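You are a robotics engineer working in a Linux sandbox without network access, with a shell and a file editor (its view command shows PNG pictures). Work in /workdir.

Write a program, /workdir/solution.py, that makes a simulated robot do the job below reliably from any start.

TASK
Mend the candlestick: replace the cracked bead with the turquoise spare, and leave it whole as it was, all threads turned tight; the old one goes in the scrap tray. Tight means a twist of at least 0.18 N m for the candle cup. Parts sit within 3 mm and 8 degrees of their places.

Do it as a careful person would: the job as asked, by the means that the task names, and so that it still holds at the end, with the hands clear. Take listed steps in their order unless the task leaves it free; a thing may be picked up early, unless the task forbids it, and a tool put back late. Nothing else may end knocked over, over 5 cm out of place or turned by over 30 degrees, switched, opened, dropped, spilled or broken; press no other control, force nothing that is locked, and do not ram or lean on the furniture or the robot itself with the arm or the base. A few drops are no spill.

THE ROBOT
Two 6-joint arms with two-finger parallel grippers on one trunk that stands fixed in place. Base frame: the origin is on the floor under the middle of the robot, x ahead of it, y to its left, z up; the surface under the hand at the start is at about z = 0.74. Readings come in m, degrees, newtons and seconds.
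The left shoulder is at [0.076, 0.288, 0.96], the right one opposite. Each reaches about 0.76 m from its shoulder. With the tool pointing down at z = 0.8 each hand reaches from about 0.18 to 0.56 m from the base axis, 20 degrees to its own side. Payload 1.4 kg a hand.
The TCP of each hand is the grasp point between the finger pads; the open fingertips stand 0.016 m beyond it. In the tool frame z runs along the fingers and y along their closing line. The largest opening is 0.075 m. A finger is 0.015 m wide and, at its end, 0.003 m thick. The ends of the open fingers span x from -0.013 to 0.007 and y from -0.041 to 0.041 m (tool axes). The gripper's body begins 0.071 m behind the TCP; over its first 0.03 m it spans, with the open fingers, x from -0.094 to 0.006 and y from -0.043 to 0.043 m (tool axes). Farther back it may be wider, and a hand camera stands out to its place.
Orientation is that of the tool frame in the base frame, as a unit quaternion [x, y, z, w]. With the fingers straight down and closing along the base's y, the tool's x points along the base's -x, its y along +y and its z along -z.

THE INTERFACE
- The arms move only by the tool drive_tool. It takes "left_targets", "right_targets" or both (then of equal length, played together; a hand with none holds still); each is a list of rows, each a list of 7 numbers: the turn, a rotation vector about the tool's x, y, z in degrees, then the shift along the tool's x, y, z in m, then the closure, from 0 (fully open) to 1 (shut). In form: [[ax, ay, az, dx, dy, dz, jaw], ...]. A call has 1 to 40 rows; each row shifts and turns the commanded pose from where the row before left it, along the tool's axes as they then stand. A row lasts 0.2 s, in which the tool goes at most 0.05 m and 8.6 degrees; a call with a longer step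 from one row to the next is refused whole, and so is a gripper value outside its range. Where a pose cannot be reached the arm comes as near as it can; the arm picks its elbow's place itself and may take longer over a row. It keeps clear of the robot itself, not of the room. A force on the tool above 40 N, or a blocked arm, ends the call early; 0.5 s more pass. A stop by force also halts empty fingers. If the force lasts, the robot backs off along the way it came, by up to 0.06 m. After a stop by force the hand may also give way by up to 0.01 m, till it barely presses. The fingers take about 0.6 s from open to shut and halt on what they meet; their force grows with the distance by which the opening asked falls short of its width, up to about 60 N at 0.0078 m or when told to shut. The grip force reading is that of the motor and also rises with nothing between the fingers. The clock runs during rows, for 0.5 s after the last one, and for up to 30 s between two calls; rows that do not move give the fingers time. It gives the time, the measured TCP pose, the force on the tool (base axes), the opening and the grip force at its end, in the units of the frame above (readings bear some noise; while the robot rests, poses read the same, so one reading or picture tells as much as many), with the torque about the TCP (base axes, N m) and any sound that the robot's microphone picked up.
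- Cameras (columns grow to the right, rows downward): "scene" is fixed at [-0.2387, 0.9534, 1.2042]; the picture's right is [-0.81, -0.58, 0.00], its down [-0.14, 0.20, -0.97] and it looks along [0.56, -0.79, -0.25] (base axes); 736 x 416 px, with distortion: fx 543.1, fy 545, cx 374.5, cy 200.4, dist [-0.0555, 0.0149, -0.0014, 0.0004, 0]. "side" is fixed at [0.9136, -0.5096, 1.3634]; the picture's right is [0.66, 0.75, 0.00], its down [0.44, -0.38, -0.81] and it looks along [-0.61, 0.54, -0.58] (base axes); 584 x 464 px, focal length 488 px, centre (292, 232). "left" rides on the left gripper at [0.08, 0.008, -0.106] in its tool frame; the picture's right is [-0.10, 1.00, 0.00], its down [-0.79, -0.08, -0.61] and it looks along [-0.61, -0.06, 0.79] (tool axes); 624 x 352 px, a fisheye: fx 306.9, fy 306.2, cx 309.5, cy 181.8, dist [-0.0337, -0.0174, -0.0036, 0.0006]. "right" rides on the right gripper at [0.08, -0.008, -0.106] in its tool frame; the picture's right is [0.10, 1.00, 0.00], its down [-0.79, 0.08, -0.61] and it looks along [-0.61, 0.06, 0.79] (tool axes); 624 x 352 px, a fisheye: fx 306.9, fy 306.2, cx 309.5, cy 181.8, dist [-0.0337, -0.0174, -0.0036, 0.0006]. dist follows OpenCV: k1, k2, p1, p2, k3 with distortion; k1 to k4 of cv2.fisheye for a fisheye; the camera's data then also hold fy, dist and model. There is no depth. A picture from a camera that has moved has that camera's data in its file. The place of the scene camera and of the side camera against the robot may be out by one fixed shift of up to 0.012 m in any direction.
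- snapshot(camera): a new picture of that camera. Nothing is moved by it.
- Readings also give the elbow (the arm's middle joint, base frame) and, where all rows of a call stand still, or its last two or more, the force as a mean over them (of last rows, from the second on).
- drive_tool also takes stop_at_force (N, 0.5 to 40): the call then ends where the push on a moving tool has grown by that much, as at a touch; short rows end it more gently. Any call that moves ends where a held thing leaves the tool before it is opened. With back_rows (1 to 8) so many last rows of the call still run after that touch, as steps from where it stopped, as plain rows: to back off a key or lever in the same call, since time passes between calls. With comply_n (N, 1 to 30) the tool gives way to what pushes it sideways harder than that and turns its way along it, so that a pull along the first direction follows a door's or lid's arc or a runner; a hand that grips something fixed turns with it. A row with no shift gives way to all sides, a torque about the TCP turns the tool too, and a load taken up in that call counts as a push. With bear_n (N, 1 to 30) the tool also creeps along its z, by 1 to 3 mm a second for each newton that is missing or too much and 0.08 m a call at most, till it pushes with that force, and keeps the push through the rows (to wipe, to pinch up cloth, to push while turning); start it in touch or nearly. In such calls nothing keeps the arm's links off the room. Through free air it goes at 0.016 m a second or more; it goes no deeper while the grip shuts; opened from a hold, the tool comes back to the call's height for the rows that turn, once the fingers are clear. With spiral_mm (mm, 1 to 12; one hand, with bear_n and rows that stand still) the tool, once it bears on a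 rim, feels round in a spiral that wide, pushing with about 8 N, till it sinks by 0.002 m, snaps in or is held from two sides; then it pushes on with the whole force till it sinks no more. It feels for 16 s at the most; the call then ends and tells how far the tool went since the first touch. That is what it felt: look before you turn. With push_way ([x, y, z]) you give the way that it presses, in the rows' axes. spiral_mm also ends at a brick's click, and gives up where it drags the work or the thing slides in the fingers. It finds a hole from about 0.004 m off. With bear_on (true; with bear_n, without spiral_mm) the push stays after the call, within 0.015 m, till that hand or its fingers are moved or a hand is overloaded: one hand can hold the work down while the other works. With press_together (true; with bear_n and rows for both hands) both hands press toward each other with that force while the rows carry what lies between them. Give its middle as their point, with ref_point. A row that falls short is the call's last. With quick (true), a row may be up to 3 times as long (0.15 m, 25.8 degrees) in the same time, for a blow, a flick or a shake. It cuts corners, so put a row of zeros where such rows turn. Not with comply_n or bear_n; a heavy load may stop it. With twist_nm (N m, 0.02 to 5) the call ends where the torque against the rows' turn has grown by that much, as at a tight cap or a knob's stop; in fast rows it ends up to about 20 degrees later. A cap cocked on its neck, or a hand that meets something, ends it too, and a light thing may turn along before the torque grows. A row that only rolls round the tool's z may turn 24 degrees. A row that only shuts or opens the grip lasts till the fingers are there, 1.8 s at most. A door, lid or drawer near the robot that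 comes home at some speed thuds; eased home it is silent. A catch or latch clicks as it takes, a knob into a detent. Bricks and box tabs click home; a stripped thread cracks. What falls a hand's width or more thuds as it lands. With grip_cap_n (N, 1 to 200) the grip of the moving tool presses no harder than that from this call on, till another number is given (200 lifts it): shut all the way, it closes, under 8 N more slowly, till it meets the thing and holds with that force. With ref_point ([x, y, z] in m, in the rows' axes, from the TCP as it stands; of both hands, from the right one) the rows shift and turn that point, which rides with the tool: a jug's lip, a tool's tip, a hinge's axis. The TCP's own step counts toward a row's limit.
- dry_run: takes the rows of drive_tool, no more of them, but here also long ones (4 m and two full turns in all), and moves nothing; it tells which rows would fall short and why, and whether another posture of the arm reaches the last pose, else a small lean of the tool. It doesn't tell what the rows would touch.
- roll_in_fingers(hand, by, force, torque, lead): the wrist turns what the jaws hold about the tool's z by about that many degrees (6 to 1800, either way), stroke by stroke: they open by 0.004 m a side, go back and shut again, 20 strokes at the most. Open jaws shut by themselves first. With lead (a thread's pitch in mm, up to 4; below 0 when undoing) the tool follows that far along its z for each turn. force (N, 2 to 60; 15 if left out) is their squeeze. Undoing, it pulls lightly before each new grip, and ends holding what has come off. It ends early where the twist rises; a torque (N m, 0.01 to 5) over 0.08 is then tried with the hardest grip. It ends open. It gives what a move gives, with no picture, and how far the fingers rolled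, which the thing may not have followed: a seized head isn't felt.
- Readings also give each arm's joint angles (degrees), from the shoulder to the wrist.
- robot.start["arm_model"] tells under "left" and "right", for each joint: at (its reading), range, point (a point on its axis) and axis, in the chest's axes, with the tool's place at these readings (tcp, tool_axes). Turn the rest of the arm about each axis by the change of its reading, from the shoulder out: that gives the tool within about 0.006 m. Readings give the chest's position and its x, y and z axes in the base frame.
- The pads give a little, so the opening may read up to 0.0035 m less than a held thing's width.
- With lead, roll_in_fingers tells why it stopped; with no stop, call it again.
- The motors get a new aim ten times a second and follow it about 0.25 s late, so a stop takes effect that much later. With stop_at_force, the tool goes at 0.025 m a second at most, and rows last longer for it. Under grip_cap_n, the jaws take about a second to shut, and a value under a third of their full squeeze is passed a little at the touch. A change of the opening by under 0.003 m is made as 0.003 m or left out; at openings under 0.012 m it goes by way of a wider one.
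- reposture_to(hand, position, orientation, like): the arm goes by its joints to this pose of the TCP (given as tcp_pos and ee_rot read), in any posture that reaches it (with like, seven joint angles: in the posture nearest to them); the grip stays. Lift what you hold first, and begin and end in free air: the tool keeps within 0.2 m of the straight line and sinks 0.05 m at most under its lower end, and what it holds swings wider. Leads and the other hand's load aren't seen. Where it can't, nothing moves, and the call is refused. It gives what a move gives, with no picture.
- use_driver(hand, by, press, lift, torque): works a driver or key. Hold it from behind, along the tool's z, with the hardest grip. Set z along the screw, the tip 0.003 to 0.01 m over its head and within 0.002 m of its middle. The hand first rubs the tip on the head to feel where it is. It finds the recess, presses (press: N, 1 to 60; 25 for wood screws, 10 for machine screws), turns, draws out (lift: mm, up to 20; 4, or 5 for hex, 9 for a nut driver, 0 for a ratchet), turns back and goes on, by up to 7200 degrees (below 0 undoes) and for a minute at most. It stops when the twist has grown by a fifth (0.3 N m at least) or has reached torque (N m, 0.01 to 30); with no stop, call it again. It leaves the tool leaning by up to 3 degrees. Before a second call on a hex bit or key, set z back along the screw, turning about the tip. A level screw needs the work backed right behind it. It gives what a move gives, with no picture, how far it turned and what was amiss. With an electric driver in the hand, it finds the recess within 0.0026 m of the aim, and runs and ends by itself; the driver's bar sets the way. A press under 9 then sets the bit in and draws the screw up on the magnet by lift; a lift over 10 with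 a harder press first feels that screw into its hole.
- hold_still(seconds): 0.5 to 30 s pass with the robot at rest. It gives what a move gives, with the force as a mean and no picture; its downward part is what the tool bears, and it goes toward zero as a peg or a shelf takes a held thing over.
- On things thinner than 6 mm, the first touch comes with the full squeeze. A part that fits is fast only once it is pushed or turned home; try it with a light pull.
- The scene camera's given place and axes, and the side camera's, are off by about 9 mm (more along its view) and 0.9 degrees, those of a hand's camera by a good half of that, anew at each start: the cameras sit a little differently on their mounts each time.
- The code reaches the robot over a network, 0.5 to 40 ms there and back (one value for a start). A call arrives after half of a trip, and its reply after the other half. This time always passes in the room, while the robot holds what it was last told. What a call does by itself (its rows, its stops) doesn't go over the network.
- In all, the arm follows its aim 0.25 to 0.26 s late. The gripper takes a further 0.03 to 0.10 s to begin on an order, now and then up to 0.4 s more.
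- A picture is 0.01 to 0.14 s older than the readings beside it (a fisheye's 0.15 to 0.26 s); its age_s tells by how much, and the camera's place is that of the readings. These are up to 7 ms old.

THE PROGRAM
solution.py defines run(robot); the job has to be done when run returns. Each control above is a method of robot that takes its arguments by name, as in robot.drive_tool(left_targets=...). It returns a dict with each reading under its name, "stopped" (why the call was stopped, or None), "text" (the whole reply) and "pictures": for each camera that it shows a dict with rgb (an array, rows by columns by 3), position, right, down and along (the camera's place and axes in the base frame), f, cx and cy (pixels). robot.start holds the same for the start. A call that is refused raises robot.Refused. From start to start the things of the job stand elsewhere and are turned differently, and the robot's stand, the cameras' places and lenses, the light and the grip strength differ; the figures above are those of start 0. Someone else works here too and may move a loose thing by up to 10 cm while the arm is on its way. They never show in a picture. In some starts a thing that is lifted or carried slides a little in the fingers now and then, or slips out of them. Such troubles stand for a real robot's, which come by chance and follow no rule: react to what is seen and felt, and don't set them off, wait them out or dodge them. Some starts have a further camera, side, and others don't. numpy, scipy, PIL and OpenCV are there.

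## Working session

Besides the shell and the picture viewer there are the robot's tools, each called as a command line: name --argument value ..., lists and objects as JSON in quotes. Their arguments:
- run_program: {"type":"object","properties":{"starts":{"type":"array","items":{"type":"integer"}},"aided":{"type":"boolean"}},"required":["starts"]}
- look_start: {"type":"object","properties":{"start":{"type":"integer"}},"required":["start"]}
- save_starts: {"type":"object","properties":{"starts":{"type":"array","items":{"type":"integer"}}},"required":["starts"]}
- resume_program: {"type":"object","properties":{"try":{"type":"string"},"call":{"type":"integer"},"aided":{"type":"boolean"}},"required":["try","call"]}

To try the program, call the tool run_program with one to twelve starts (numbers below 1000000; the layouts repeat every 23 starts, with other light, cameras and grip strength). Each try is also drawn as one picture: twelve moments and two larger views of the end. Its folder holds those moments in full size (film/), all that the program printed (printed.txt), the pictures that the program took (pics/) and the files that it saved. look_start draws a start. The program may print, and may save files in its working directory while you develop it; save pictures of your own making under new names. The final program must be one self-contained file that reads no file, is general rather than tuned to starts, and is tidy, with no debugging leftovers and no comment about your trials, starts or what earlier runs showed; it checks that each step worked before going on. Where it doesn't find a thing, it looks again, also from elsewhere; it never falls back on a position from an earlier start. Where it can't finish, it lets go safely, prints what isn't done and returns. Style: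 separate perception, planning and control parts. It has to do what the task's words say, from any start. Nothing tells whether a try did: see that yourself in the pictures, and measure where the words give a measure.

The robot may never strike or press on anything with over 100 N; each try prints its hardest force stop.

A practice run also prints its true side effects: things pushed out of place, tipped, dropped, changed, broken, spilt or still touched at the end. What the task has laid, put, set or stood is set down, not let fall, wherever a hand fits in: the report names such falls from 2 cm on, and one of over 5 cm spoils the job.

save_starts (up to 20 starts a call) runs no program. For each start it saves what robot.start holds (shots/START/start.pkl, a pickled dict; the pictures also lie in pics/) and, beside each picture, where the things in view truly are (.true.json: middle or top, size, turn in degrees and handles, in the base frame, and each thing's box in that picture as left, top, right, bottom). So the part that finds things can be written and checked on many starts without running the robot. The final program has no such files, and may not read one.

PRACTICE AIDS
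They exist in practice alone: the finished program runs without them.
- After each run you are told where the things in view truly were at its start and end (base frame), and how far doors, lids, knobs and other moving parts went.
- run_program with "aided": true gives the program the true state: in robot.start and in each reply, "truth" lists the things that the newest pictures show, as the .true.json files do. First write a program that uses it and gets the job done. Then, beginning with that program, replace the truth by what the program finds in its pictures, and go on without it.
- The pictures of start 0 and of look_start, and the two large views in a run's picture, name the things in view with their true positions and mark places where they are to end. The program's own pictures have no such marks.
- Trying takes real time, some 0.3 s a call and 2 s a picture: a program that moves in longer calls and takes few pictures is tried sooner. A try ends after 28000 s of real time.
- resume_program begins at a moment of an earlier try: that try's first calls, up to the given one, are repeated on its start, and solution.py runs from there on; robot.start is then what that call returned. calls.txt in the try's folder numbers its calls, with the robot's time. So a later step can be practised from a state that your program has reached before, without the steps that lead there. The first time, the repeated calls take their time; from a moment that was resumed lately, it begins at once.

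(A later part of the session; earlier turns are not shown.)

```bash
cd /workdir; cat src/e_job.py
```

```text
# ======================================================================================
# Control: the job
# ======================================================================================

CARRY_GRIP, TURN_GRIP, HARDEST_GRIP = 45, 20, 200      # newtons
PITCH = 1 * MM
TIGHT = 0.27            # N m: half as much again as asked, since the torque is only reckoned
PRESS = 14.0            # N: keeps the foot from spinning while the cup is forced

# Wished views of the candlestick for calibration: swing, tilt (degrees), distance back, height.
CALIBRATION_VIEWS = [(0, 15, 0.12, 0.26), (0, 12, 0.04, 0.24), (50, 12, 0.03, 0.22), (-50, 12, 0.03, 0.22),
                     (-20, 15, 0.15, 0.14), (25, 10, 0.15, 0.11), (0, 12, 0.02, 0.21)]


class Moved(Trouble):
    """A thing isn't where the present plan has it."""


class Job:
    def __init__(self, robot):
        self.robot = robot
        self.arms = [Arm(robot, side) for side in ("left", "right")]    # the first works on the candlestick
        self.arm = self.arms[0]             # the one that is in use
        self.scene = Scene()
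        self.part = self.held = None        # what that arm holds, and its pose in the tool frame
        self.seated_gap = 0.0               # how the gap under the tight cup reads in the pictures
        self.scrapped = False

    def mend(self):
        self.survey()
        for part in (CUP, PAN, RONDELLE):
            self.bring(part, "table")
        self.bring(CRACKED, "tray")
        for part in (SPARE, RONDELLE, PAN, CUP):
            self.bring(part, "rod")
        self.inspect()

    # ---- Getting about ----

    def travel(self, goal):
        arm = self.arm
        arm.follow(plan_route(arm, self.scene, goal, hand_balls(arm.opening, self.part, self.held)))

    def view(self, target, swing=0, tilt=12, back=0.06, height=0.2):
        """Go where the camera sees the target and take a picture; None if there is no such place."""
        pose = plan_view(self.arm, self.scene, target, swing * DEG, tilt * DEG, back, height)
        if pose is None:
            return None
        self.travel(pose)
        return self.arm.snapshot()

    def rest(self):
        arm = self.arm
        yaw = np.sign(arm.chain.base[1]) * 20 * DEG
        self.travel(frame([*(arm.chain.base + heading(yaw) * 0.24)[:2], 1.02], attitude(yaw, 8 * DEG)))

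    def use(self, arm):
        if arm is not self.arm:
            self.rest()
            self.arm = arm
        if not arm.calibrated:
            self.calibrate_arm()

    def sweep(self):
        """Pictures of the table all round the arm in use."""
        base = self.arm.chain.base * [1, 1, 0] + UP * self.scene.table_z
        for radius, tilt, back in ((0.38, 3, 0.1), (0.52, 15, 0.14)):
            for inward in (15, 45, -15):
                picture = self.view(base + heading(-np.sign(base[1]) * inward * DEG) * radius, 0, tilt, back, 0.24)
                if picture is not None:
                    yield picture

    def fixed_pictures(self):
        return [Picture(self.robot.snapshot(camera=name)["pictures"][name])
                for name in self.robot.start["pictures"] if name not in ("left", "right")]

    # ---- Finding things ----

    def survey(self):
        """Find the candlestick, choose the arm for it, calibrate that arm and map the bare table."""
        scene = self.scene
        pictures = [arm.snapshot() for arm in self.arms] + self.fixed_pictures()
        fits = [find_candlestick(picture, scene.stack, TABLE_Z, 4 * DEG if picture.fisheye else 1.5 * DEG)
                for picture in pictures]
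        places = [apply(fit.pose, fit.pivot) for fit in fits if fit is not None]
        if places:
            scene.foot = np.r_[np.median(places, axis=0)[:2], TABLE_Z]
        else:
            self.search_candlestick()
        self.arms.sort(key=lambda arm: flat_distance(arm.chain.base, scene.foot))
        self.arm = self.arms[1]
        self.use(self.arms[0])
        self.map_table()

    def search_candlestick(self):
        first = self.arm
        for self.arm in self.arms if self.part is None and not first.calibrated else [first]:
            for picture in self.sweep():
                if self.part is not None:
                    hide_parts(picture, [self.part], self.arm.pose @ self.held)
                fit = find_candlestick(picture, with_rod(self.scene.stack), self.scene.table_z,
                                       (1 if self.arm.calibrated else 4) * DEG)
                if fit is not None:
                    self.scene.foot = np.r_[apply(fit.pose, fit.pivot)[:2], self.scene.table_z]
                    return
            self.rest()
        raise Trouble("the candlestick can't be found")

    def measure_mount(self):
        """Find how the camera sits on the hand from the look of the fingers."""
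        arm, results = self.arm, []
        for swing in (0, 40, -40):
            self.view(self.scene.foot + UP * 0.065, swing, 15, 0.12, 0.26)
            shots = []
            for opening in (0.025, 0.05, MAX_OPENING):
                arm.set_opening(opening)
                arm.stay(1)
                shots.append((arm.snapshot(), arm.opening))
            results.append(fit_mount(shots, arm.mount))
            if results[-1][1] > 0.5:
                break
        arm.set_mount(max(results, key=lambda result: result[1])[0])

    def calibrate_arm(self):
        """Learn the errors of the arm in use from views of the candlestick."""
        arm, scene = self.arm, self.scene
        shared_foot = scene.foot if any(other.calibrated for other in self.arms) else None
        self.measure_mount()
        for _ in range(4):
            arm.chain, sightings, misfits = arm.nominal.with_errors(Chain.USUAL), [], [np.inf]
            for wish in CALIBRATION_VIEWS:
                picture = self.view(scene.foot + UP * 0.065, *wish)
                doubt = (1.5 if sightings else 4) * DEG
                fit = picture and find_candlestick(picture, with_rod(scene.stack), scene.table_z, doubt)
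                if fit is None:
                    continue
                if len(sightings) > 1 and flat_distance(apply(fit.pose, fit.pivot), scene.foot) > 0.03:
                    arm.chain, sightings = arm.nominal.with_errors(Chain.USUAL), []     # it has been moved
                sightings.append((arm.q, arm.slack, fit._replace(pose=inverse(picture.pose) @ fit.pose)))
                arm.chain, scene.foot, misfits = calibrate(arm.chain, arm.mount, sightings, scene.foot)
                arm.calibrated = len(sightings) > 3
            if len(sightings) >= 5 and max(misfits) < 3:
                break
            arm.calibrated = False
            if not sightings:
                self.search_candlestick()
        else:
            raise Trouble(f"the {arm.side} arm couldn't be calibrated")
        if shared_foot is not None:         # bring this arm into the other's frame
            shift = (shared_foot - scene.foot) * (1 if flat_distance(shared_foot, scene.foot) < 0.06 else UP)
            arm.chain, scene.foot = arm.chain.shifted(shift), scene.foot + shift

    def map_table(self):
        """Note where the table is bare, and where the tray and the spare are if they show."""
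        arm, scene = self.arm, self.scene
        base = np.r_[arm.chain.base[:2], scene.table_z]
        pictures = [self.view(base + heading(arm.chain.bearing(scene.foot) + turn * DEG) * 0.38, 0, 2, 0.11, 0.23)
                    for turn in (25, -5, -35) * np.sign(-base[1:2])]
        pictures = [picture for picture in pictures if picture is not None]
        scene.bare = np.max([scene.bare * 0] + [bare_radius(picture, scene.table_z) for picture in pictures], axis=0)
        for picture in pictures:
            self.note_tray(picture)
        if SPARE not in scene.loose and SPARE not in scene.stack:
            places = agreed_places([self.sightings(picture, SPARE) for picture in pictures], 0.015)
            if places:
                scene.loose[SPARE] = places[0]

    def note_tray(self, picture, least=0.5):
        pose, score = find_tray(picture, self.scene.table_z)
        if score > least:
            self.scene.tray = pose
        return score > least

    def sightings(self, picture, part):
        """Fits of what may be this loose part, leaving out the things known to be something else."""
        scene = self.scene
        hide_parts(picture, with_rod(scene.stack), frame(scene.foot))
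        others = [(place, 0.02) for other, place in scene.loose.items() if other is not part]
        if part is SPARE and self.scrapped:
            others.append((scene.tray[:3, 3], 0.06))
        return [fit for fit in find_loose(picture, part, scene.table_z, 0.0 if picture.fisheye else 1.5 * DEG)
                if all(flat_distance(fit.pose[:3, 3], place) > radius for place, radius in others)]

    def search(self, part, near):
        """Look for a loose part, first round the place where it was, then all over the table."""
        self.arm.set_opening(MAX_OPENING)
        for arm in sorted(self.arms, key=lambda arm: arm is not self.arm):
            self.use(arm)
            close = [] if near is None else (self.view(near, swing, 8, 0.07, 0.21) for swing in (0, 35, -35))
            seen = []
            for picture in itertools.chain(close, self.sweep()):
                seen.append([] if picture is None else self.sightings(picture, part))
                places = agreed_places(seen, 0.015)
                if places:
                    self.scene.loose[part] = places[0]
                    return
        raise Trouble(f"the {part.name} can't be found")

    def search_tray(self):
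        if any(self.note_tray(picture, 0.4) for picture in self.fixed_pictures()):
            return
        for arm in sorted(self.arms, key=lambda arm: arm is not self.arm)[:1 if self.part else 2]:
            self.use(arm)
            if any(self.note_tray(picture) for picture in self.sweep()):
                return
        raise Trouble("the scrap tray can't be found")

    def see_candlestick(self, picture, stack=None):
        """The place of the foot as seen from close by. Raises Moved if it stands elsewhere."""
        scene = self.scene
        parts = with_rod(stack or scene.stack)
        fit = fit_parts(picture, parts, frame(scene.foot), 8, 0.5 * DEG, 2 * MM)
        if fit.score < 0.5:
            fit = find_candlestick(picture, parts, scene.table_z, 0.7 * DEG)
        if fit is None:
            self.withdraw()
            self.search_candlestick()
            raise Moved("the candlestick wasn't in its place")
        foot = apply(fit.pose, UP * ROD_TOP) - UP * ROD_TOP
        shift = flat_distance(foot, scene.foot)
        scene.foot = np.r_[foot[:2], scene.table_z]
        if shift > 0.012:
            raise Moved("the candlestick has been moved")
        return foot

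    def see_held(self, picture):
        """Measure anew how the part sits in the fingers, and hide it in the picture."""
        arm, part = self.arm, self.part
        guess = arm.pose @ self.held
        loose = fit_loose(picture, part, guess, 6 * MM, 6 * MM)
        slid = angle_between(loose.pose[:3, 2], guess[:3, 2]) > 6 * DEG
        centre = apply(loose.pose, loose.pivot)
        axes = (loose.pose if slid else guess)[:3, :3]
        fit = fit_parts(picture, [part], frame(centre, axes) @ frame(-loose.pivot), 4, 1.5 * DEG, 3 * MM, 3 * MM)
        if fit.score < 0.3 or arm.opening < part.height * 0.6:
            raise Trouble(f"the {part.name} doesn't show in the fingers")
        self.held = inverse(arm.pose) @ frame(apply(fit.pose, fit.pivot), axes) @ frame(-fit.pivot)
        hide_parts(picture, [part], fit.pose)
        return picture

    # ---- Moving parts ----

    def bring(self, part, site):
        """Get the part onto the "table", into the "tray" or onto the "rod"; after a mishap, start afresh."""
        for _ in range(10):
            try:
                if self.transfer(part, site) == site:
                    return
            except Moved as news:
                print(f"{news}; planning anew")
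            except Trouble as trouble:
                print(f"{trouble}; trying again")
                self.recover(part)
        raise Trouble(f"the {part.name} didn't get to the {site}")

    def transfer(self, part, site):
        """Make one move of the part toward the site, and tell where it ended."""
        scene = self.scene
        if site == "tray" and scene.tray is None:
            self.search_tray()
        if self.part is None:
            if part not in scene.stack and part not in scene.loose:
                self.search(part, None)
            source = scene.foot + UP * part.seat if part in scene.stack else scene.loose[part]
            plan = plan_transfer(self.arms, scene, part, source, site)
            if plan.arm is not self.arm:
                self.use(plan.arm)
                raise Moved(f"the {plan.arm.side} arm takes over")
            if part in scene.stack:
                self.take_off(part, plan)
            else:
                self.pick_up(part, plan)
            site, places = plan.site, [plan.place]
        else:
            places = []
        for site in (site, "table"):
            for place in places * (site == "table") + destinations(self.arm, scene, part, site):
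                yaw = approach(self.arm, scene, part, self.held, place, site)
                if yaw is not None:
                    if site == "rod":
                        self.put_on(yaw)
                    else:
                        self.set_down(place, yaw, site)
                    return site
        raise Trouble(f"there is no place for the {part.name}")

    def take(self, part, pose, tool):
        """Shut the fingers on the part that stands at this pose."""
        arm = self.arm
        arm.settle(tool)
        arm.grip(CARRY_GRIP)
        if abs(arm.opening - 2 * part.radius + 1.3 * MM) > 3 * MM:
            raise Trouble(f"the fingers missed the {part.name}")
        self.part, self.held = part, inverse(arm.pose) @ pose
        self.held[1, 3] = -self.held[1, 2] * part.waist

    def let_go(self):
        self.arm.relax()
        self.arm.set_opening(self.arm.opening + 0.014)
        self.part = self.held = None

    def pick_up(self, part, plan):
        arm, scene = self.arm, self.scene
        place = scene.loose[part]
        self.travel(raised(tool_pose(plan.held, place, plan.yaw), HOVER["table"]))
        arm.set_opening(2 * part.radius + 0.012)
        for height in (0.02, 0.0):
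            fit = fit_loose(arm.snapshot(), part, frame(place), 2.5 * MM)
            if fit.score < 0.5:
                self.withdraw()
                self.search(part, scene.loose.pop(part))
                raise Moved(f"the {part.name} wasn't in its place")
            scene.loose[part] = apply(fit.pose, fit.pivot) - fit.pivot
            if flat_distance(scene.loose[part], place) > 0.012:
                raise Moved(f"the {part.name} is a little way off")
            place = scene.loose[part]
            tool = tool_pose(plan.held, place, plan.yaw)
            arm.move(raised(tool, height), 0.012)
        self.take(part, frame(place), tool)
        del scene.loose[part]
        arm.move(raised(arm.pose, HOVER["table"]), 0.012)
        self.see_held(arm.snapshot())

    def set_down(self, place, yaw, site):
        arm, scene, part = self.arm, self.scene, self.part
        self.travel(raised(tool_pose(self.held, place, yaw), HOVER[site]))
        picture = self.see_held(arm.snapshot())
        if site == "tray":
            expected = scene.tray[:3, 3]
            if not self.note_tray(picture, 0.35):
                scene.tray = None
                raise Moved("the tray wasn't in its place")
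            if flat_distance(scene.tray[:3, 3], expected) > 0.008:
                raise Moved("the tray is a little way off")
        else:
            under = flat_distance(CELLS, place) < part.radius + 0.008
            if np.nansum(clutter(picture, scene.table_z)[under]) > 0.3 * under.sum():
                scene.bare[flat_distance(CELLS, place) < 0.04] = 0
                raise Moved("something lies where the part was to go")
        tool = tool_pose(self.held, place, yaw)
        arm.move(raised(tool, 8 * MM), 0.012)
        for depth in (3, 7, 11, 15):         # go down till the table holds the hand back
            arm.move(raised(tool, -depth * MM), 4 * MM, learn=False)
            if arm.position[2] > tool[2, 3] - (depth - 2) * MM:
                break
        place = (arm.pose @ self.held)[:3, 3]
        self.let_go()
        scene.loose[part] = place
        arm.move(raised(arm.pose, HOVER[site] + 5 * MM), 0.012)
        fit = fit_loose(arm.snapshot(), part, frame(place))
        if fit.score < 0.4:
            raise Trouble(f"the {part.name} doesn't show where it was set down")
        scene.loose[part] = apply(fit.pose, fit.pivot) - fit.pivot
        self.scrapped |= site == "tray"

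    def take_off(self, part, plan):
        """Lift the topmost part off the rod."""
        arm, scene = self.arm, self.scene
        self.use(self.arms[0])
        clear = max(ROD_TOP - part.seat, part.height) + 0.012
        self.travel(raised(tool_pose(plan.held, scene.foot + UP * part.seat, plan.yaw), clear))
        arm.set_opening(2 * part.radius + 0.016)
        for _ in range(2):
            place = self.see_candlestick(arm.snapshot()) + UP * part.seat
            tool = tool_pose(plan.held, place, plan.yaw)
            arm.move(tool, 0.012)
        if part is CUP:
            self.unscrew(plan.held)
        else:
            self.take(part, frame(place), tool)
        scene.stack.pop()
        underside = (arm.pose @ self.held)[2, 3]
        arm.move(raised(arm.pose, scene.foot[2] + ROD_TOP + HOVER["rod"] - underside), 6 * MM, learn=False)
        self.see_candlestick(self.see_held(arm.snapshot()))

    def miss(self, gap):
        """The shift that would bring the held part's hole to this height over the rod's tip."""
        foot = self.see_candlestick(self.see_held(self.arm.snapshot()))
        return foot + UP * (ROD_TOP + gap) - (self.arm.pose @ self.held)[:3, 3]

    def put_on(self, yaw):
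        """Thread the held part onto the rod and lower it to its seat."""
        arm, scene, part = self.arm, self.scene, self.part
        gap, dip = 3 * MM, 8 * MM
        self.travel(tool_pose(self.held, scene.foot + UP * (ROD_TOP + HOVER["rod"]), yaw))
        for _ in range(4):
            shift = self.miss(gap + 3 * MM)
            arm.move(tool_pose(self.held, (arm.pose @ self.held)[:3, 3] + shift, yaw), 8 * MM)
            for _ in range(12):
                shift = self.miss(gap)
                shift[:2] += arm.shoulder_way()[:2] * (gap + 1 * MM - shift[2])
                if abs(shift[2]) > 1.8 * MM:
                    arm.sink(-shift[2])
                elif np.linalg.norm(shift[:2]) > 0.6 * MM:
                    arm.nudge(shift)
                else:
                    break
            arm.sink(dip - shift[2])
            shift = self.miss(0.0)
            if shift[2] > 1.8 * MM and np.linalg.norm(shift[:2]) < 2.5 * MM:
                break
            arm.sink(-0.012)
        else:
            raise Trouble(f"the {part.name} won't go onto the rod")
        if part is CUP:
            self.screw_on()
            return
        seat = scene.foot + UP * (part.seat - 1 * MM)
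        arm.move(frame(seat - (arm.pose @ self.held)[:3, 3]) @ arm.pose, 5 * MM, learn=False)
        self.let_go()
        scene.stack.append(part)
        self.withdraw()
        if abs(self.height_over_seat(arm.snapshot(), part)) > 3 * MM:
            raise Trouble(f"the {part.name} isn't on its seat")

    def height_over_seat(self, picture, part):
        """How far the topmost part stands over its seat; infinite if it doesn't show."""
        below = self.scene.stack[:-1]
        guess = frame(self.scene.foot + UP * (part.seat + (3 * MM if part is CUP else 0)))
        fit = fit_parts(picture, [part], guess, 10, 0.7 * DEG, 4 * MM, 2 * MM)
        if fit.score < 0.3:
            return np.inf
        hide_parts(picture, [part], fit.pose)
        foot = self.see_candlestick(picture, below)
        return apply(fit.pose, fit.pivot)[2] - fit.pivot[2] - foot[2] - part.seat

    # ---- The cup's thread ----

    def grip_cup(self, held, yaw, gap, force):
        """Swing the open hand round the cup to this heading and grip; gives the gap under the cup."""
        arm, scene = self.arm, self.scene
        arm.swing(scene.foot, yaw - tool_heading(arm.pose))
        gap = self.height_over_seat(arm.snapshot(), CUP) - self.seated_gap
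        if not -2 * MM < gap < 9 * MM:
            raise Trouble("the candle cup isn't on the rod")
        place = scene.foot + UP * (CUP.seat + gap)
        arm.settle(tool_pose(held, place, yaw), 1.2 * MM, 1.8 * MM, 3)
        arm.grip(force)
        return gap

    def force_cup(self, angle, enough):
        """Press on the gripped cup and turn it in small steps, till the twist is enough; gives the twists."""
        arm = self.arm
        start, twists = arm.pose, []
        arm.send(np.linspace(arm.command, arm.pushing(arm.q, PRESS), 4)[1:])
        for turn in np.arange(3 * DEG, abs(angle), 3 * DEG) * np.sign(angle):
            q = arm.trace([turn_about(self.scene.foot, UP * turn) @ start])[0]
            arm.send([arm.pushing(q, PRESS)] * 2)
            twists.append(-np.sign(angle) * arm.torque[2])
            if twists[-1] > enough:
                break
        arm.relax()
        return twists

    def unscrew(self, held):
        """Turn the cup till it is free of its thread; ends holding it."""
        arm, scene = self.arm, self.scene
        low, high = stroke_ends(arm, scene, held, scene.foot + UP * CUP.seat)
        gaps = []
        for stroke in range(int(12 * 2 * np.pi / (high - low))):
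            stuck = len(gaps) < 1 or len(gaps) > 4 and stroke % 4 == 0 and gaps[-1] - gaps[-5] < 0.3 * MM < 4 * MM - gaps[-1]
            gaps.append(self.grip_cup(held, low, 0, HARDEST_GRIP if stuck else TURN_GRIP))
            if stuck:
                self.force_cup(24 * DEG, 0.7)
            turn = high - tool_heading(arm.pose)
            arm.swing(scene.foot, turn, PITCH * turn / (2 * np.pi))
            if gaps[-1] > 4.6 * MM:
                arm.grip(CARRY_GRIP)
                arm.sink(-4 * MM)
                gap = self.height_over_seat(arm.snapshot(), CUP) - self.seated_gap
                if gap > max(gaps[-3:]) + 2 * MM:
                    self.part, self.held = CUP, inverse(arm.pose) @ frame(scene.foot + UP * (CUP.seat + gap))
                    return
                arm.sink(4 * MM)
            arm.set_opening(0.045)
        raise Trouble("the candle cup doesn't come off")

    def screw_on(self):
        """Screw down the cup that is held on the rod's tip, and tighten it."""
        arm, scene = self.arm, self.scene
        held = grasp(CUP, angle_between(arm.pose[:3, 2], -UP))
        low, high = stroke_ends(arm, scene, held, scene.foot + UP * CUP.seat)
        arm.swing(scene.foot, high - tool_heading(arm.pose))
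        arm.swing(scene.foot, low - high, -1 * MM)
        self.let_go()
        scene.stack.append(CUP)
        self.tighten(held, low, high)

    def tighten(self, held, low, high):
        arm, scene = self.arm, self.scene
        lead = PITCH * (high - low) / (2 * np.pi)
        expected, twists = 6 * MM, []
        for _ in range(int(12 * 2 * np.pi / (high - low))):
            near = expected < lead + 0.6 * MM
            gap = self.grip_cup(held, high, 0, HARDEST_GRIP if near else TURN_GRIP)
            expected = (expected + gap) / 2 - lead
            if near:
                friction = min(np.median(twists), 0.1) if len(twists) > 10 else 0.06
                twists += self.force_cup(low - high, TIGHT + friction)
                if twists[-1] > TIGHT + friction:
                    arm.set_opening(0.045)
                    self.withdraw()
                    return
            else:
                arm.swing(scene.foot, low - high, -lead - 0.7 * MM)
            arm.set_opening(0.045)
        raise Trouble("the candle cup doesn't get tight")

    # ---- Mishaps and the end ----

    def withdraw(self):
        """Raise the hand straight up, clear of the rod if it is there, else of the table's things."""
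        arm, scene = self.arm, self.scene
        top = max(ROD_TOP, scene.stack[-1].seat + scene.stack[-1].height)
        lowest = arm.position[2] - FINGER_REACH - (0 if self.part is None else 0.01)
        near = flat_distance(arm.position, scene.foot) < 0.04
        height = scene.table_z + (top + 0.012 if near else HOVER["table"]) - lowest
        if height > 2 * MM:
            arm.move(raised(arm.pose, height), 0.012, learn=False)

    def recover(self, part):
        raise Trouble("no recovery yet")

    def inspect(self):
        self.view(self.scene.foot + UP * 0.08, 0, 15, 0.12, 0.2)
        self.rest()

    def give_up(self):
        pass


def run(robot):
    job = Job(robot)
    try:
        job.mend()
        print("The candlestick is mended and the cracked bead is in the scrap tray.")
    except (Trouble, robot.Refused) as trouble:
        print(f"Not finished: {trouble}.")
        job.give_up()
```

```bash
cd /workdir; cat src/c_plan.py src/c_plan2.py src/d_arm.py
```

```text
# ======================================================================================
# Planning
# ======================================================================================

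JOINTS = [0, 1, 3, 4, 5, 6]     # the entries of a joint reading that really move
POINTING_DOWN = np.diag([-1.0, 1.0, -1.0])


def attitude(yaw, tilt):
    """Tool axes with the fingers closing level, pointing down and by tilt toward the heading yaw."""
    return rot(UP * yaw) @ rot([0, -tilt, 0]) @ POINTING_DOWN


def tool_heading(pose):
    return np.arctan2(-pose[0, 1], pose[1, 1])


class Chain:
    """An arm's kinematics, with the errors by which the real tool differs from the readings."""

    # Spread of: joint zeros, skew of each axis, sag per N m of load, and play of each joint.
    SPREAD = np.r_[[3 * DEG] * 6, [1 * DEG] * 3, [0.35 * DEG] * 15,
                   [0.15 * DEG] * 3, [1.5 * DEG] * 3, [0.04 * DEG] * 6]
    USUAL = np.r_[np.zeros(30), DEG * np.array([0.11, 0.02, 0.02, 0.04, 0.08, 0.04])]

    def __init__(self, model, chest, errors=None):
        self.model, self.chest = model, chest
        self.axes = unit(np.array(model["axis"], float)[JOINTS]) @ chest[:3, :3].T
        self.points = apply(chest, np.array(model["point"])[JOINTS])
        self.zero = np.radians(model["at"])[JOINTS]
        self.limits = np.radians(model["range"])[JOINTS].T
        self.home = chest @ frame(model["tcp"], Rotation.from_matrix(np.array(model["tool_axes"]).T).as_matrix())
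        self.errors = np.zeros(len(self.SPREAD)) if errors is None else errors
        self.skews = [turn_about(p, v) for p, v in zip(self.points, self.errors[6:24].reshape(6, 3))]
        self.base = self.points[0]

    def with_errors(self, errors):
        return Chain(self.model, self.chest, errors)

    def shifted(self, shift):
        return Chain(self.model, frame(shift) @ self.chest, self.errors)

    def links(self, q):
        """The tool's pose, and each joint's axis and place."""
        pose, axes, points = np.eye(4), [], []
        for angle, skew, axis, point in zip(q - self.zero, self.skews, self.axes, self.points):
            pose = pose @ skew
            axes.append(pose[:3, :3] @ axis)
            points.append(apply(pose, point))
            pose = pose @ turn_about(point, axis * angle)
        return pose @ self.home, np.array(axes), np.array(points)

    def forward(self, q, slack=0.0):
        """The tool's pose and Jacobian; slack (-1 to 1) is the side to which each joint last pushed."""
        q = q + self.errors[:6] - self.errors[30:] * slack
        pose, axes, points = self.links(q)
        if self.errors[24:30].any():
            middles = np.vstack([(points[1:4] + points[2:5]) / 2, points[5], apply(pose, np.array([-0.04, 0, -0.09]))])
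            weights = 9.81 * np.array([1.4, 1.0, 0.45, 0.4, 0.6]) * (np.arange(5) >= np.arange(6)[:, None] - 1)
            levers = weights @ middles - weights.sum(1)[:, None] * points
            pose, axes, points = self.links(q + self.errors[24:30] * np.sum(axes * np.cross(UP, levers), 1))
        return pose, np.vstack([np.cross(axes, pose[:3, 3] - points).T, axes.T])

    def solve(self, goal, seed, slack=0.0, margin=0.0):
        """Joint angles near the seed that put the tool at the goal, or None."""
        q = seed
        for _ in range(25):
            pose, jacobian = self.forward(q, slack)
            error = np.r_[goal[:3, 3] - pose[:3, 3], rot_log(goal[:3, :3] @ pose[:3, :3].T)]
            if np.abs(error).max() < 2e-6:
                return q if self.room(q) >= margin else None
            step = np.linalg.solve(jacobian.T @ jacobian + 1e-6 * np.eye(6), jacobian.T @ error)
            q = q + step * min(1.0, 0.5 / np.abs(step).max())
            q[2] = max(q[2], 16 * DEG)
        return None

    def room(self, q):
        """The angle left to the nearest joint limit, or to a nearly straight elbow."""
        return min(np.min(q - self.limits[0]), np.min(self.limits[1] - q), q[2] - 26 * DEG)

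    def bearing(self, place):
        return np.arctan2(place[1] - self.base[1], place[0] - self.base[0])

    def posture(self, goal, margin=3 * DEG):
        """Joint angles for a tool pose, in the arm's usual posture, or None."""
        bearing = self.bearing(goal[:3, 3])
        side = rot(-UP * bearing) @ goal[:3, 1]
        seed = np.radians([0, 20, 95, 50, 90, 0])
        seed[0] = bearing * np.sign(self.axes[0, 2])
        seed[5] = np.arctan2(side[0], side[1]) * np.sign(self.axes[0, 2])
        return self.solve(goal, seed, margin=margin)


def calibrate(chain, mount, sightings, foot):
    """The arm's errors and the candlestick's place from (q, slack, fit in camera axes); and each misfit."""
    spread = np.r_[Chain.SPREAD, 0.05, 0.05, 0.015]
    usual = np.r_[Chain.USUAL, foot[:2], TABLE_Z]
    floor = np.diag(np.array([0.5 * MM] * 3 + [0.15 * DEG] * 2) ** 2)
    whiteners = [np.linalg.cholesky(np.linalg.inv(np.linalg.inv(fit.information + np.eye(5)) + floor)).T
                 for _, _, fit in sightings]

    def residuals(x):
        trial = chain.with_errors(x[:-3])
        return np.concatenate([w @ pose_offset(trial.forward(q, slack)[0] @ mount @ fit.pose, frame(x[-3:]), fit.pivot)
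                               for w, (q, slack, fit) in zip(whiteners, sightings)])

    x = np.r_[chain.errors, foot]
    for round_ in range(4):
        r = residuals(x)
        if round_ < 2:
            jacobian = np.stack([residuals(x + d) - r for d in np.diag(spread) * 1e-3], 1) / 1e-3
        weights = np.repeat(1 / (1 + (round_ > 0) * np.mean(r.reshape(-1, 5) ** 2, axis=1) / 4), 5)
        x = x - spread * np.linalg.solve(jacobian.T @ (jacobian * weights[:, None]) + np.eye(len(x)),
                                         jacobian.T @ (weights * r) + (x - usual) / spread)
    return chain.with_errors(x[:-3]), x[-3:], np.sqrt(np.mean(residuals(x).reshape(-1, 5) ** 2, axis=1))



FULL_STACK = STEM + [CRACKED, RONDELLE, PAN, CUP]
HOVER = {"table": 0.05, "tray": 0.06, "rod": 0.022}     # how high parts are carried over table, tray and rod's tip
NEAREST = 0.22          # the least distance of the tool from its arm's base
BARE_NEEDED = 0.05      # radius of bare table that a parked part needs

# Balls (x, y, z, radius; tool axes) that cover one finger, and the rest of the hand with its camera.
FINGER_BALLS = MM * np.array([[1, 2, 11, 5], [-4, 4, -3, 10], [-10, 8, -22, 16], [-28, 10, -45, 18], [-4, 13, -52, 16]])
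BODY_BALLS = MM * np.array([[x, y, -92, 24] for x in (-76, -44, -12) for y in (-32, 0, 32)]
                           + [[-44, 0, z, 48] for z in (-125, -165, -205)] + [[80, 0, -110, 28], [40, 0, -120, 28]])


class Scene:
    """What is known of the things on the table, in the calibrated frame."""

    def __init__(self):
        self.foot = None                    # middle of the candlestick's underside
        self.stack = list(FULL_STACK)
        self.loose = {}                     # part -> place of its underside
        self.tray = None                    # pose of the tray's underside
        self.bare = np.zeros(CELLS.shape[:2])

    @property
    def table_z(self):
        return TABLE_Z if self.foot is None else self.foot[2]

    def obstacles(self, stick=True, tray=True, without=None):
        """Upright cylinders (x, y, top, radius): the robot's stand and columns, and the things."""
        rows = [[-9.85, 0, 0.92, 10.0], [0.06, 0.3, 1.2, 0.06], [0.06, -0.3, 1.2, 0.06]]
        if stick and self.foot is not None:
            rows += [[*(self.foot + UP * (part.seat + part.height)), part.radius] for part in with_rod(self.stack)]
        if tray and self.tray is not None:
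            rows.append([*(self.tray[:3, 3] + UP * TRAY_SIZE[2]), np.linalg.norm(TRAY_SIZE[:2]) / 2])
        rows += [[*(place + UP * part.height), part.radius] for part, place in self.loose.items() if part is not without]
        return np.array(rows)


def hand_balls(opening, part=None, held=None):
    finger = FINGER_BALLS + [0, opening / 2, 0, 0]
    load = [] if part is None else [[*apply(held, UP * part.height / 2), np.hypot(part.radius, part.height / 4)]]
    return np.vstack([finger, finger * [1, -1, 1, 1], BODY_BALLS, *load])


def clearance(pose, balls, obstacles):
    """The distance from the balls, carried at this tool pose, to each obstacle."""
    centres = apply(pose, balls[:, :3])[:, None]
    aside = flat_distance(centres, obstacles[:, :3]) - obstacles[:, 3]
    above = centres[..., 2] - obstacles[:, 2]
    distance = np.hypot(np.maximum(aside, 0), np.maximum(above, 0)) + np.minimum(np.maximum(aside, above), 0)
    return np.min(distance - balls[:, 3:], axis=0)


def raised(pose, height):
    return frame(UP * height) @ pose


def plan_route(arm, scene, goal, balls):
    """Joint angles along the lowest clear way from the arm's pose to the goal."""
    base = arm.chain.base * [1, 1, 0]
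    obstacles = np.vstack([scene.obstacles(), [0, 0, scene.table_z + 0.02, 10.0]])
    start = arm.pose
    needed = np.minimum(arm.margin, np.minimum(clearance(start, balls, obstacles),
                                               clearance(goal, balls, obstacles)) - 2 * MM)

    def polar(pose):
        bearing = arm.chain.bearing(pose[:3, 3])
        axes = rot(-UP * bearing) @ pose[:3, :3]
        swing = tool_heading(axes)
        lean = rot_log(rot(-UP * swing) @ axes @ POINTING_DOWN)
        return np.r_[bearing, flat_distance(pose[:3, 3], base), pose[2, 3], swing, lean]

    def poses(corners):
        for a, b in zip(corners, corners[1:]):
            count = int(np.ceil(np.max(np.abs(b - a) / [3 * DEG, 0.02, 0.02, *[6 * DEG] * 4])))
            for bearing, radius, z, swing, *lean in np.linspace(a, b, count + 1)[1:]:
                yield frame(base + heading(bearing) * radius + UP * z,
                            rot(UP * (bearing + swing)) @ rot(lean) @ POINTING_DOWN)

    first, last = polar(start), polar(goal)
    ways = [[first, last]]
    for z in np.arange(max(first[2], last[2]), 1.06, 0.02):
        for radii in ((0, 1), (0, 0.48), (0, 0.44), (0, 0.38), (0, 0.3), (0.28, 0.44), (0.33, 0.44), (0.24, 0.24)):
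            over = [np.r_[end[0], np.clip(end[1], *radii), z, end[3:]] for end in (first, last)]
            ways.append([first, *over, last])
    for way in ways:
        path = list(poses(way)) or [goal]
        if all((clearance(pose, balls, obstacles) >= needed).all() for pose in path):
            try:
                return arm.trace(path)
            except Trouble:
                continue
    raise Trouble(f"there is no clear way for the {arm.side} arm")


def plan_view(arm, scene, target, swing, tilt, back, height):
    """A tool pose from which the camera sees the target, as near as may be to the wished one.

    The wish: the hand swung round the target, tilted, that far back from it and that high over the table.
    """
    bearing = arm.chain.bearing(target)
    stage = target - heading(bearing) * max(0.0, flat_distance(target, arm.chain.base) - 0.47)
    points = target + 0.015 * np.vstack([np.eye(3), -np.eye(3)])
    obstacles, balls = scene.obstacles(), hand_balls(MAX_OPENING)
    changes = itertools.product(range(-3, 4), range(-3, 4), range(-4, 7), range(-2, 5))
    for a, b, c, d in sorted(changes, key=lambda change: np.dot(change, change)):
        yaw, z = bearing + swing + a * 15 * DEG, height + d * 0.025
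        pose = frame([*(stage - heading(yaw) * (back + c * 0.02))[:2], scene.table_z + z],
                     attitude(yaw, tilt + b * 6 * DEG))
        if (z > 0.08 + arm.margin and flat_distance(pose[:3, 3], arm.chain.base) > NEAREST
                and clearance(pose, balls, obstacles).min() > arm.margin + 0.01
                and arm.lens.shows(arm.lens.project(points, pose @ arm.mount)).all()
                and arm.chain.posture(pose) is not None):
            return pose
    return None


def grasp(part, tilt):
    """The part's pose in the tool frame when it is taken upright with this tilt of the hand."""
    tip_room = 5 * MM if part.height > 0.02 else 1.2 * MM
    depth = FINGER_REACH - (part.waist - tip_room - 7 * MM * abs(np.sin(tilt))) / np.cos(tilt)
    axes = attitude(0.0, tilt)
    return inverse(frame(UP * part.waist - axes[:, 2] * max(depth, 3 * MM), axes))


def tool_pose(held, place, yaw):
    """The tool pose with this heading that has the held part upright at the place."""
    axes = upright(attitude(yaw, 0.0) @ held[:3, 2]).T @ attitude(yaw, 0.0)
    return frame(place - axes @ held[:3, 3], axes)


def approach(arm, scene, part, held, place, site):
    """The heading from which the arm can take or set the part at a place on the rod, table or tray; or None."""
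    if not NEAREST < flat_distance(place, arm.chain.base) < 0.66:
        return None
    rise = HOVER[site] + 0.012 + (ROD_TOP - part.seat if site == "rod" else 0)
    obstacles = scene.obstacles(stick=site != "rod", tray=site != "tray", without=part)
    balls = hand_balls(2 * part.radius + 0.012)
    for swing in (0, 15, -15, 30, -30, 45, -45, 60, -60, 80, -80):
        yaw = arm.chain.bearing(place) + swing * DEG
        pose = tool_pose(held, place, yaw)
        ends = [pose, raised(pose, rise)]
        if (min(clearance(end, balls, obstacles).min() for end in ends) > 0.6 * arm.margin
                and all(arm.chain.posture(end, 4 * DEG) is not None for end in ends)):
            return yaw
        if swing == 0 and flat_distance(place, arm.chain.base) > 0.4 and arm.chain.posture(pose, 0.0) is None:
            return None
    return None


def parking_places(scene, part, arms):
    """Bare places on the table, the handiest for these arms first."""
    places = CELLS[::3, ::3].reshape(-1, 3) + UP * scene.table_z
    bare = scene.bare[::3, ::3].ravel()
    things = scene.obstacles(without=part)
    room = np.minimum(bare, np.min(flat_distance(places[:, None], things[:, :3]) - things[:, 3], axis=1))
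    cost = np.abs(flat_distance(places, scene.foot) - 0.16) - 2 * np.minimum(room, 0.07)
    for arm in arms:
        radius = flat_distance(places, arm.chain.base)
        cost += 2 * np.maximum(radius - 0.38, 0) + 2 * np.maximum(0.28 - radius, 0) + 10 * (radius > 0.58)
    return [places[k] for k in np.argsort(cost)[:150] if room[k] >= BARE_NEEDED and cost[k] < 5]


def destinations(arm, scene, part, site):
    """The places at which this arm might leave the part."""
    if site == "rod":
        return [scene.foot + UP * part.seat]
    if site == "tray":
        middle = scene.tray[:3, 3] + UP * TRAY_FLOOR
        return [middle + heading(arm.chain.bearing(middle)) * shift for shift in (0, -0.015, 0.015)]
    return parking_places(scene, part, [arm])


Transfer = namedtuple("Transfer", "arm held yaw site place")    # yaw: the heading for taking the part


def plan_transfer(arms, scene, part, source, site):
    """The next move of a part toward the site: straight there, or else to a stop on the table.

    The first of the arms is the one that works on the candlestick.
    """
    origin = "rod" if part in scene.stack else "table"

    def grips(place, where):
        for tilt in (14, 18, 10, 22, 5, 26) + (() if where == "rod" else (0, 30, 34)):
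            for arm in arms[:1] if where == "rod" else arms:
                held = grasp(part, tilt * DEG)
                yaw = approach(arm, scene, part, held, place, where)
                if yaw is not None:
                    yield arm, held, yaw

    takes = list(grips(source, origin))
    if not takes:
        raise Trouble(f"no arm can take the {part.name}")
    for arm, held, yaw in takes:
        if site == "rod" and (arm is not arms[0] or angle_between(held[:3, 2], -UP) > 27 * DEG):
            continue
        for place in destinations(arm, scene, part, site):
            if approach(arm, scene, part, held, place, site) is not None:
                return Transfer(arm, held, yaw, site, place)

    ends = [] if site == "table" else destinations(arms[0], scene, part, site)
    leaves = [(arm, held) for place in ends for arm, held, _ in grips(place, site)]
    for (arm, held, yaw), (onward, onward_held) in itertools.islice(itertools.product(takes, leaves[:3]), 12):
        for place in parking_places(scene, part, [arm, onward])[:40]:
            if (approach(arm, scene, part, held, place, "table") is not None
                    and approach(onward, scene, part, onward_held, place, "table") is not None):
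                return Transfer(arm, held, yaw, "table", place)
    raise Trouble(f"the {part.name} can't be brought to the {site}")


def stroke_ends(arm, scene, held, place):
    """The widest pair of headings between which the hand can swing round the cup."""
    bearing = arm.chain.bearing(place)
    obstacles, balls = scene.obstacles(stick=False), hand_balls(0.045)
    ends = []
    for sign in (-1, 1):
        swing = 0.0
        while swing < 74 * DEG:
            pose = tool_pose(held, place, bearing + sign * (swing + 5 * DEG))
            if (clearance(pose, balls, obstacles).min() < arm.margin
                    or arm.chain.posture(raised(pose, 0.012), 5 * DEG) is None):
                break
            swing += 5 * DEG
        ends.append(bearing + sign * swing)
    if ends[1] - ends[0] < 30 * DEG:
        raise Trouble("the hand has no room to turn the cup")
    return ends

# ======================================================================================
# Control: one arm
# ======================================================================================

class Stopped(Trouble):
    """The robot ended a move early."""


class Arm:
    """Moves one arm in calibrated coordinates and makes up for the friction in its joints."""

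    STIFFNESS = np.array([80.0, 80, 80, 10, 10, 10])    # of the joints, in N m per radian

    def __init__(self, robot, side):
        self.robot, self.side = robot, side
        chest = frame(np.round(robot.start["chest position"], 3), np.array(robot.start["chest axes"]).T)
        self.nominal = Chain(robot.start["arm_model"][side], chest)
        self.chain = self.nominal.with_errors(Chain.USUAL)
        self.calibrated = False
        self.jaw = 0.0
        self.slack = np.zeros(6)
        self.band = DEG * np.array([0.27, 0.9, 0.55, 0.42, 0.38, 0.37])    # how far a joint trails its command
        self.sag = DEG * np.array([0, 0.18, 0.15, 0, 0, 0])                 # the middle of that dead band
        self.read(robot.start)
        self.command = self.q
        self.aim = None                     # the robot's commanded pose, where it is known
        self.lens = Picture(robot.start["pictures"][side])
        self.set_mount(inverse(self.nominal.forward(self.q)[0]) @ self.lens.pose)

    def set_mount(self, mount):
        """Take this as the camera's pose in the tool frame."""
        self.mount = mount
        hide_hand(self.lens, mount, MAX_OPENING)

    @property
    def margin(self):
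        """The distance that the hand keeps from things."""
        return 0.018 if self.calibrated else 0.045

    def read(self, reply):
        value = lambda name: reply[f"{self.side}_{name}"]
        pose = frame(value("tcp_pos"), Rotation.from_quat(value("ee_rot")).as_matrix())
        coarse = np.radians(value("joint angles"))[JOINTS]
        model, jacobian = self.nominal.forward(coarse)
        weights = 1 / np.array([0.1 * MM] * 3 + [0.05 * DEG] * 3)
        error = weights * np.r_[pose[:3, 3] - model[:3, 3], rot_log(pose[:3, :3] @ model[:3, :3].T)]
        jacobian = jacobian * weights[:, None]
        self.q = coarse + np.linalg.solve(jacobian.T @ jacobian + np.eye(6) / (0.04 * DEG) ** 2, jacobian.T @ error)
        self.opening, self.squeeze = value("grip_width"), value("gripper_force")
        self.force, self.torque = np.array(value("contact_force")), np.array(value("wrist_torque"))

    @property
    def pose(self):
        return self.chain.forward(self.q, self.slack)[0]

    @property
    def position(self):
        return self.pose[:3, 3]

    def synchronise(self):
        """Set the robot's commanded pose to where the arm stands."""
        self.command = np.clip(self.q - self.sag, self.nominal.limits[0] + DEG, self.nominal.limits[1] - DEG)
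        self.aim = pose = self.nominal.forward(self.command)[0]
        like = np.zeros(7)
        like[JOINTS] = np.degrees(self.command)
        self.read(self.robot.reposture_to(hand=self.side, position=pose[:3, 3].tolist(), like=like.tolist(),
                                          orientation=Rotation.from_matrix(pose[:3, :3]).as_quat().tolist()))

    def send(self, commands, **options):
        """Play commanded joint angles, one set a row."""
        if self.aim is None:
            self.synchronise()
        commands = np.clip(commands, self.nominal.limits[0] + 0.3 * DEG, self.nominal.limits[1] - 0.3 * DEG)
        rows = []
        for q in commands:
            pose = self.nominal.forward(q)[0]
            while True:
                step = inverse(self.aim) @ pose
                turn, shift = rot_log(step[:3, :3]) / DEG, step[:3, 3]
                pieces = int(max(np.linalg.norm(turn) / 8.4, np.linalg.norm(shift) / 0.048)) + 1
                turn, shift = np.round(turn / pieces, 2), np.round(shift / pieces, 4)   # as the robot rounds
                rows.append([*turn, *shift, self.jaw])
                self.aim = self.aim @ frame(shift, rot(turn * DEG))
                if pieces == 1:
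                    break
        self.command = commands[-1]
        for first in range(0, len(rows), 40):
            reply = self.robot.drive_tool(**{f"{self.side}_targets": np.array(rows[first:first + 40]).tolist()}, **options)
            self.read(reply)
            if reply["stopped"] or "out of reach" in reply["text"]:
                self.aim = None
                raise Stopped(reply["stopped"] or "a pose is out of reach")

    def pushing(self, q, push):
        """The command at which the joints, held at q, push the tool down with this force."""
        return q - self.sag - push * self.nominal.forward(q)[1][2] / self.STIFFNESS

    def follow(self, path, learn=True):
        """Run through joint angles, leading each joint by its dead band in the way it moves."""
        path = np.array(path)
        start = self.q
        steps = np.diff(np.vstack([start, path]), axis=0)
        lead = np.zeros_like(path)
        for k, step in enumerate(steps):
            lead[k] = np.clip((lead[k - 1] if k else 0) + step / (0.1 * DEG), -1, 1)
        commands = list(path + lead * self.band - self.sag)
        commands += [commands[-1]] * 2 + [path[-1] + 0.3 * lead[-1] * self.band - self.sag]
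        self.send(commands)
        for step in list(steps[:-1]) + [steps[-1] + self.q - path[-1]]:
            self.slack = np.clip(self.slack + step / Chain.USUAL[30:], -1, 1)
        if learn:
            miss = np.clip(self.q - path[-1], -0.5 * DEG, 0.5 * DEG) * (np.abs(path[-1] - start) > 0.3 * DEG)
            self.sag = self.sag + 0.2 * miss
            self.band = np.clip(self.band - 0.2 * miss * lead[-1], 0.1 * DEG, 1.6 * DEG)

    def line(self, goal, stride=0.025, swing=6 * DEG):
        """Joint angles along the straight way from the present pose to the goal."""
        start = self.pose
        shift, turn = goal[:3, 3] - start[:3, 3], rot_log(goal[:3, :3] @ start[:3, :3].T)
        count = int(max(np.linalg.norm(shift) / stride, np.linalg.norm(turn) / swing)) + 1
        return self.trace([frame(start[:3, 3] + s * shift, rot(s * turn) @ start[:3, :3])
                           for s in np.arange(1, count + 1) / count])

    def trace(self, poses):
        path, q, slack = [], self.q, self.slack
        for pose in poses:
            reached = self.chain.solve(pose, q, slack)
            if reached is None:
                raise Trouble(f"the {self.side} arm can't reach {np.round(pose[:3, 3], 3)}")
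            slack = np.clip(slack + (reached - q) / Chain.USUAL[30:], -1, 1)
            q = reached
            path.append(q)
        return path

    def move(self, goal, stride=0.025, learn=True):
        self.follow(self.line(goal, stride), learn)

    def swing(self, point, angle, rise=0.0):
        """Turn the hand about the upright line through the point."""
        start, count = self.pose, int(abs(angle) / (7 * DEG)) + 1
        self.follow(self.trace([raised(turn_about(point, UP * angle * s) @ start, rise * s)
                                for s in np.arange(1, count + 1) / count]), learn=False)

    def nudge(self, shift):
        """Shift the tool sideways by a hair with the wrist alone, whose joints stick least."""
        q = self.q.copy()
        q[3:5] += np.linalg.solve(self.chain.forward(self.q, self.slack)[1][:2, 3:5], shift[:2])
        self.follow([q], learn=False)

    def shoulder_way(self):
        """How far the tool goes sideways and up, for each metre up, when the shoulder alone moves it."""
        way = self.chain.forward(self.q, self.slack)[1][:3, 1]
        return way / way[2]

    def sink(self, depth):
        """Lower the tool with the shoulder alone: that keeps it on a known arc."""
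        turn = np.eye(6)[1] * -depth / self.chain.forward(self.q, self.slack)[1][2, 1]
        count = int(abs(depth) / (2 * MM)) + 1
        self.follow(self.q + np.outer(np.arange(1, count + 1) / count, turn), learn=False)

    def settle(self, goal, sideways=0.8 * MM, upward=1.3 * MM, tries=6):
        """Creep up to the goal."""
        for _ in range(tries):
            error = goal[:3, 3] - self.position
            lean = np.linalg.norm(rot_log(goal[:3, :3] @ self.pose[:3, :3].T))
            if np.linalg.norm(error) > 4 * MM or lean > 1.5 * DEG:
                self.move(goal, 0.012)
            elif abs(error[2]) > upward:
                self.sink(-error[2])
            elif np.linalg.norm(error[:2]) > sideways:
                self.nudge(error)
            else:
                return

    def stay(self, rows, **options):
        if self.aim is None:
            self.synchronise()
        self.send([self.command] * rows, **options)

    def relax(self):
        """Stop pushing."""
        self.send([self.q - self.sag] * 2)

    def set_opening(self, opening):
        self.jaw = 1 - min(opening, MAX_OPENING) / MAX_OPENING
        self.stay(3)

    def grip(self, force):
        self.jaw = 1.0
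        self.stay(4, grip_cap_n=force)

    def snapshot(self):
        """A picture from this hand's camera, placed by the calibrated model."""
        picture = Picture(self.robot.snapshot(camera=self.side)["pictures"][self.side])
        picture.pose = self.pose @ self.mount
        hide_hand(picture, self.mount, self.opening)
        return picture
```

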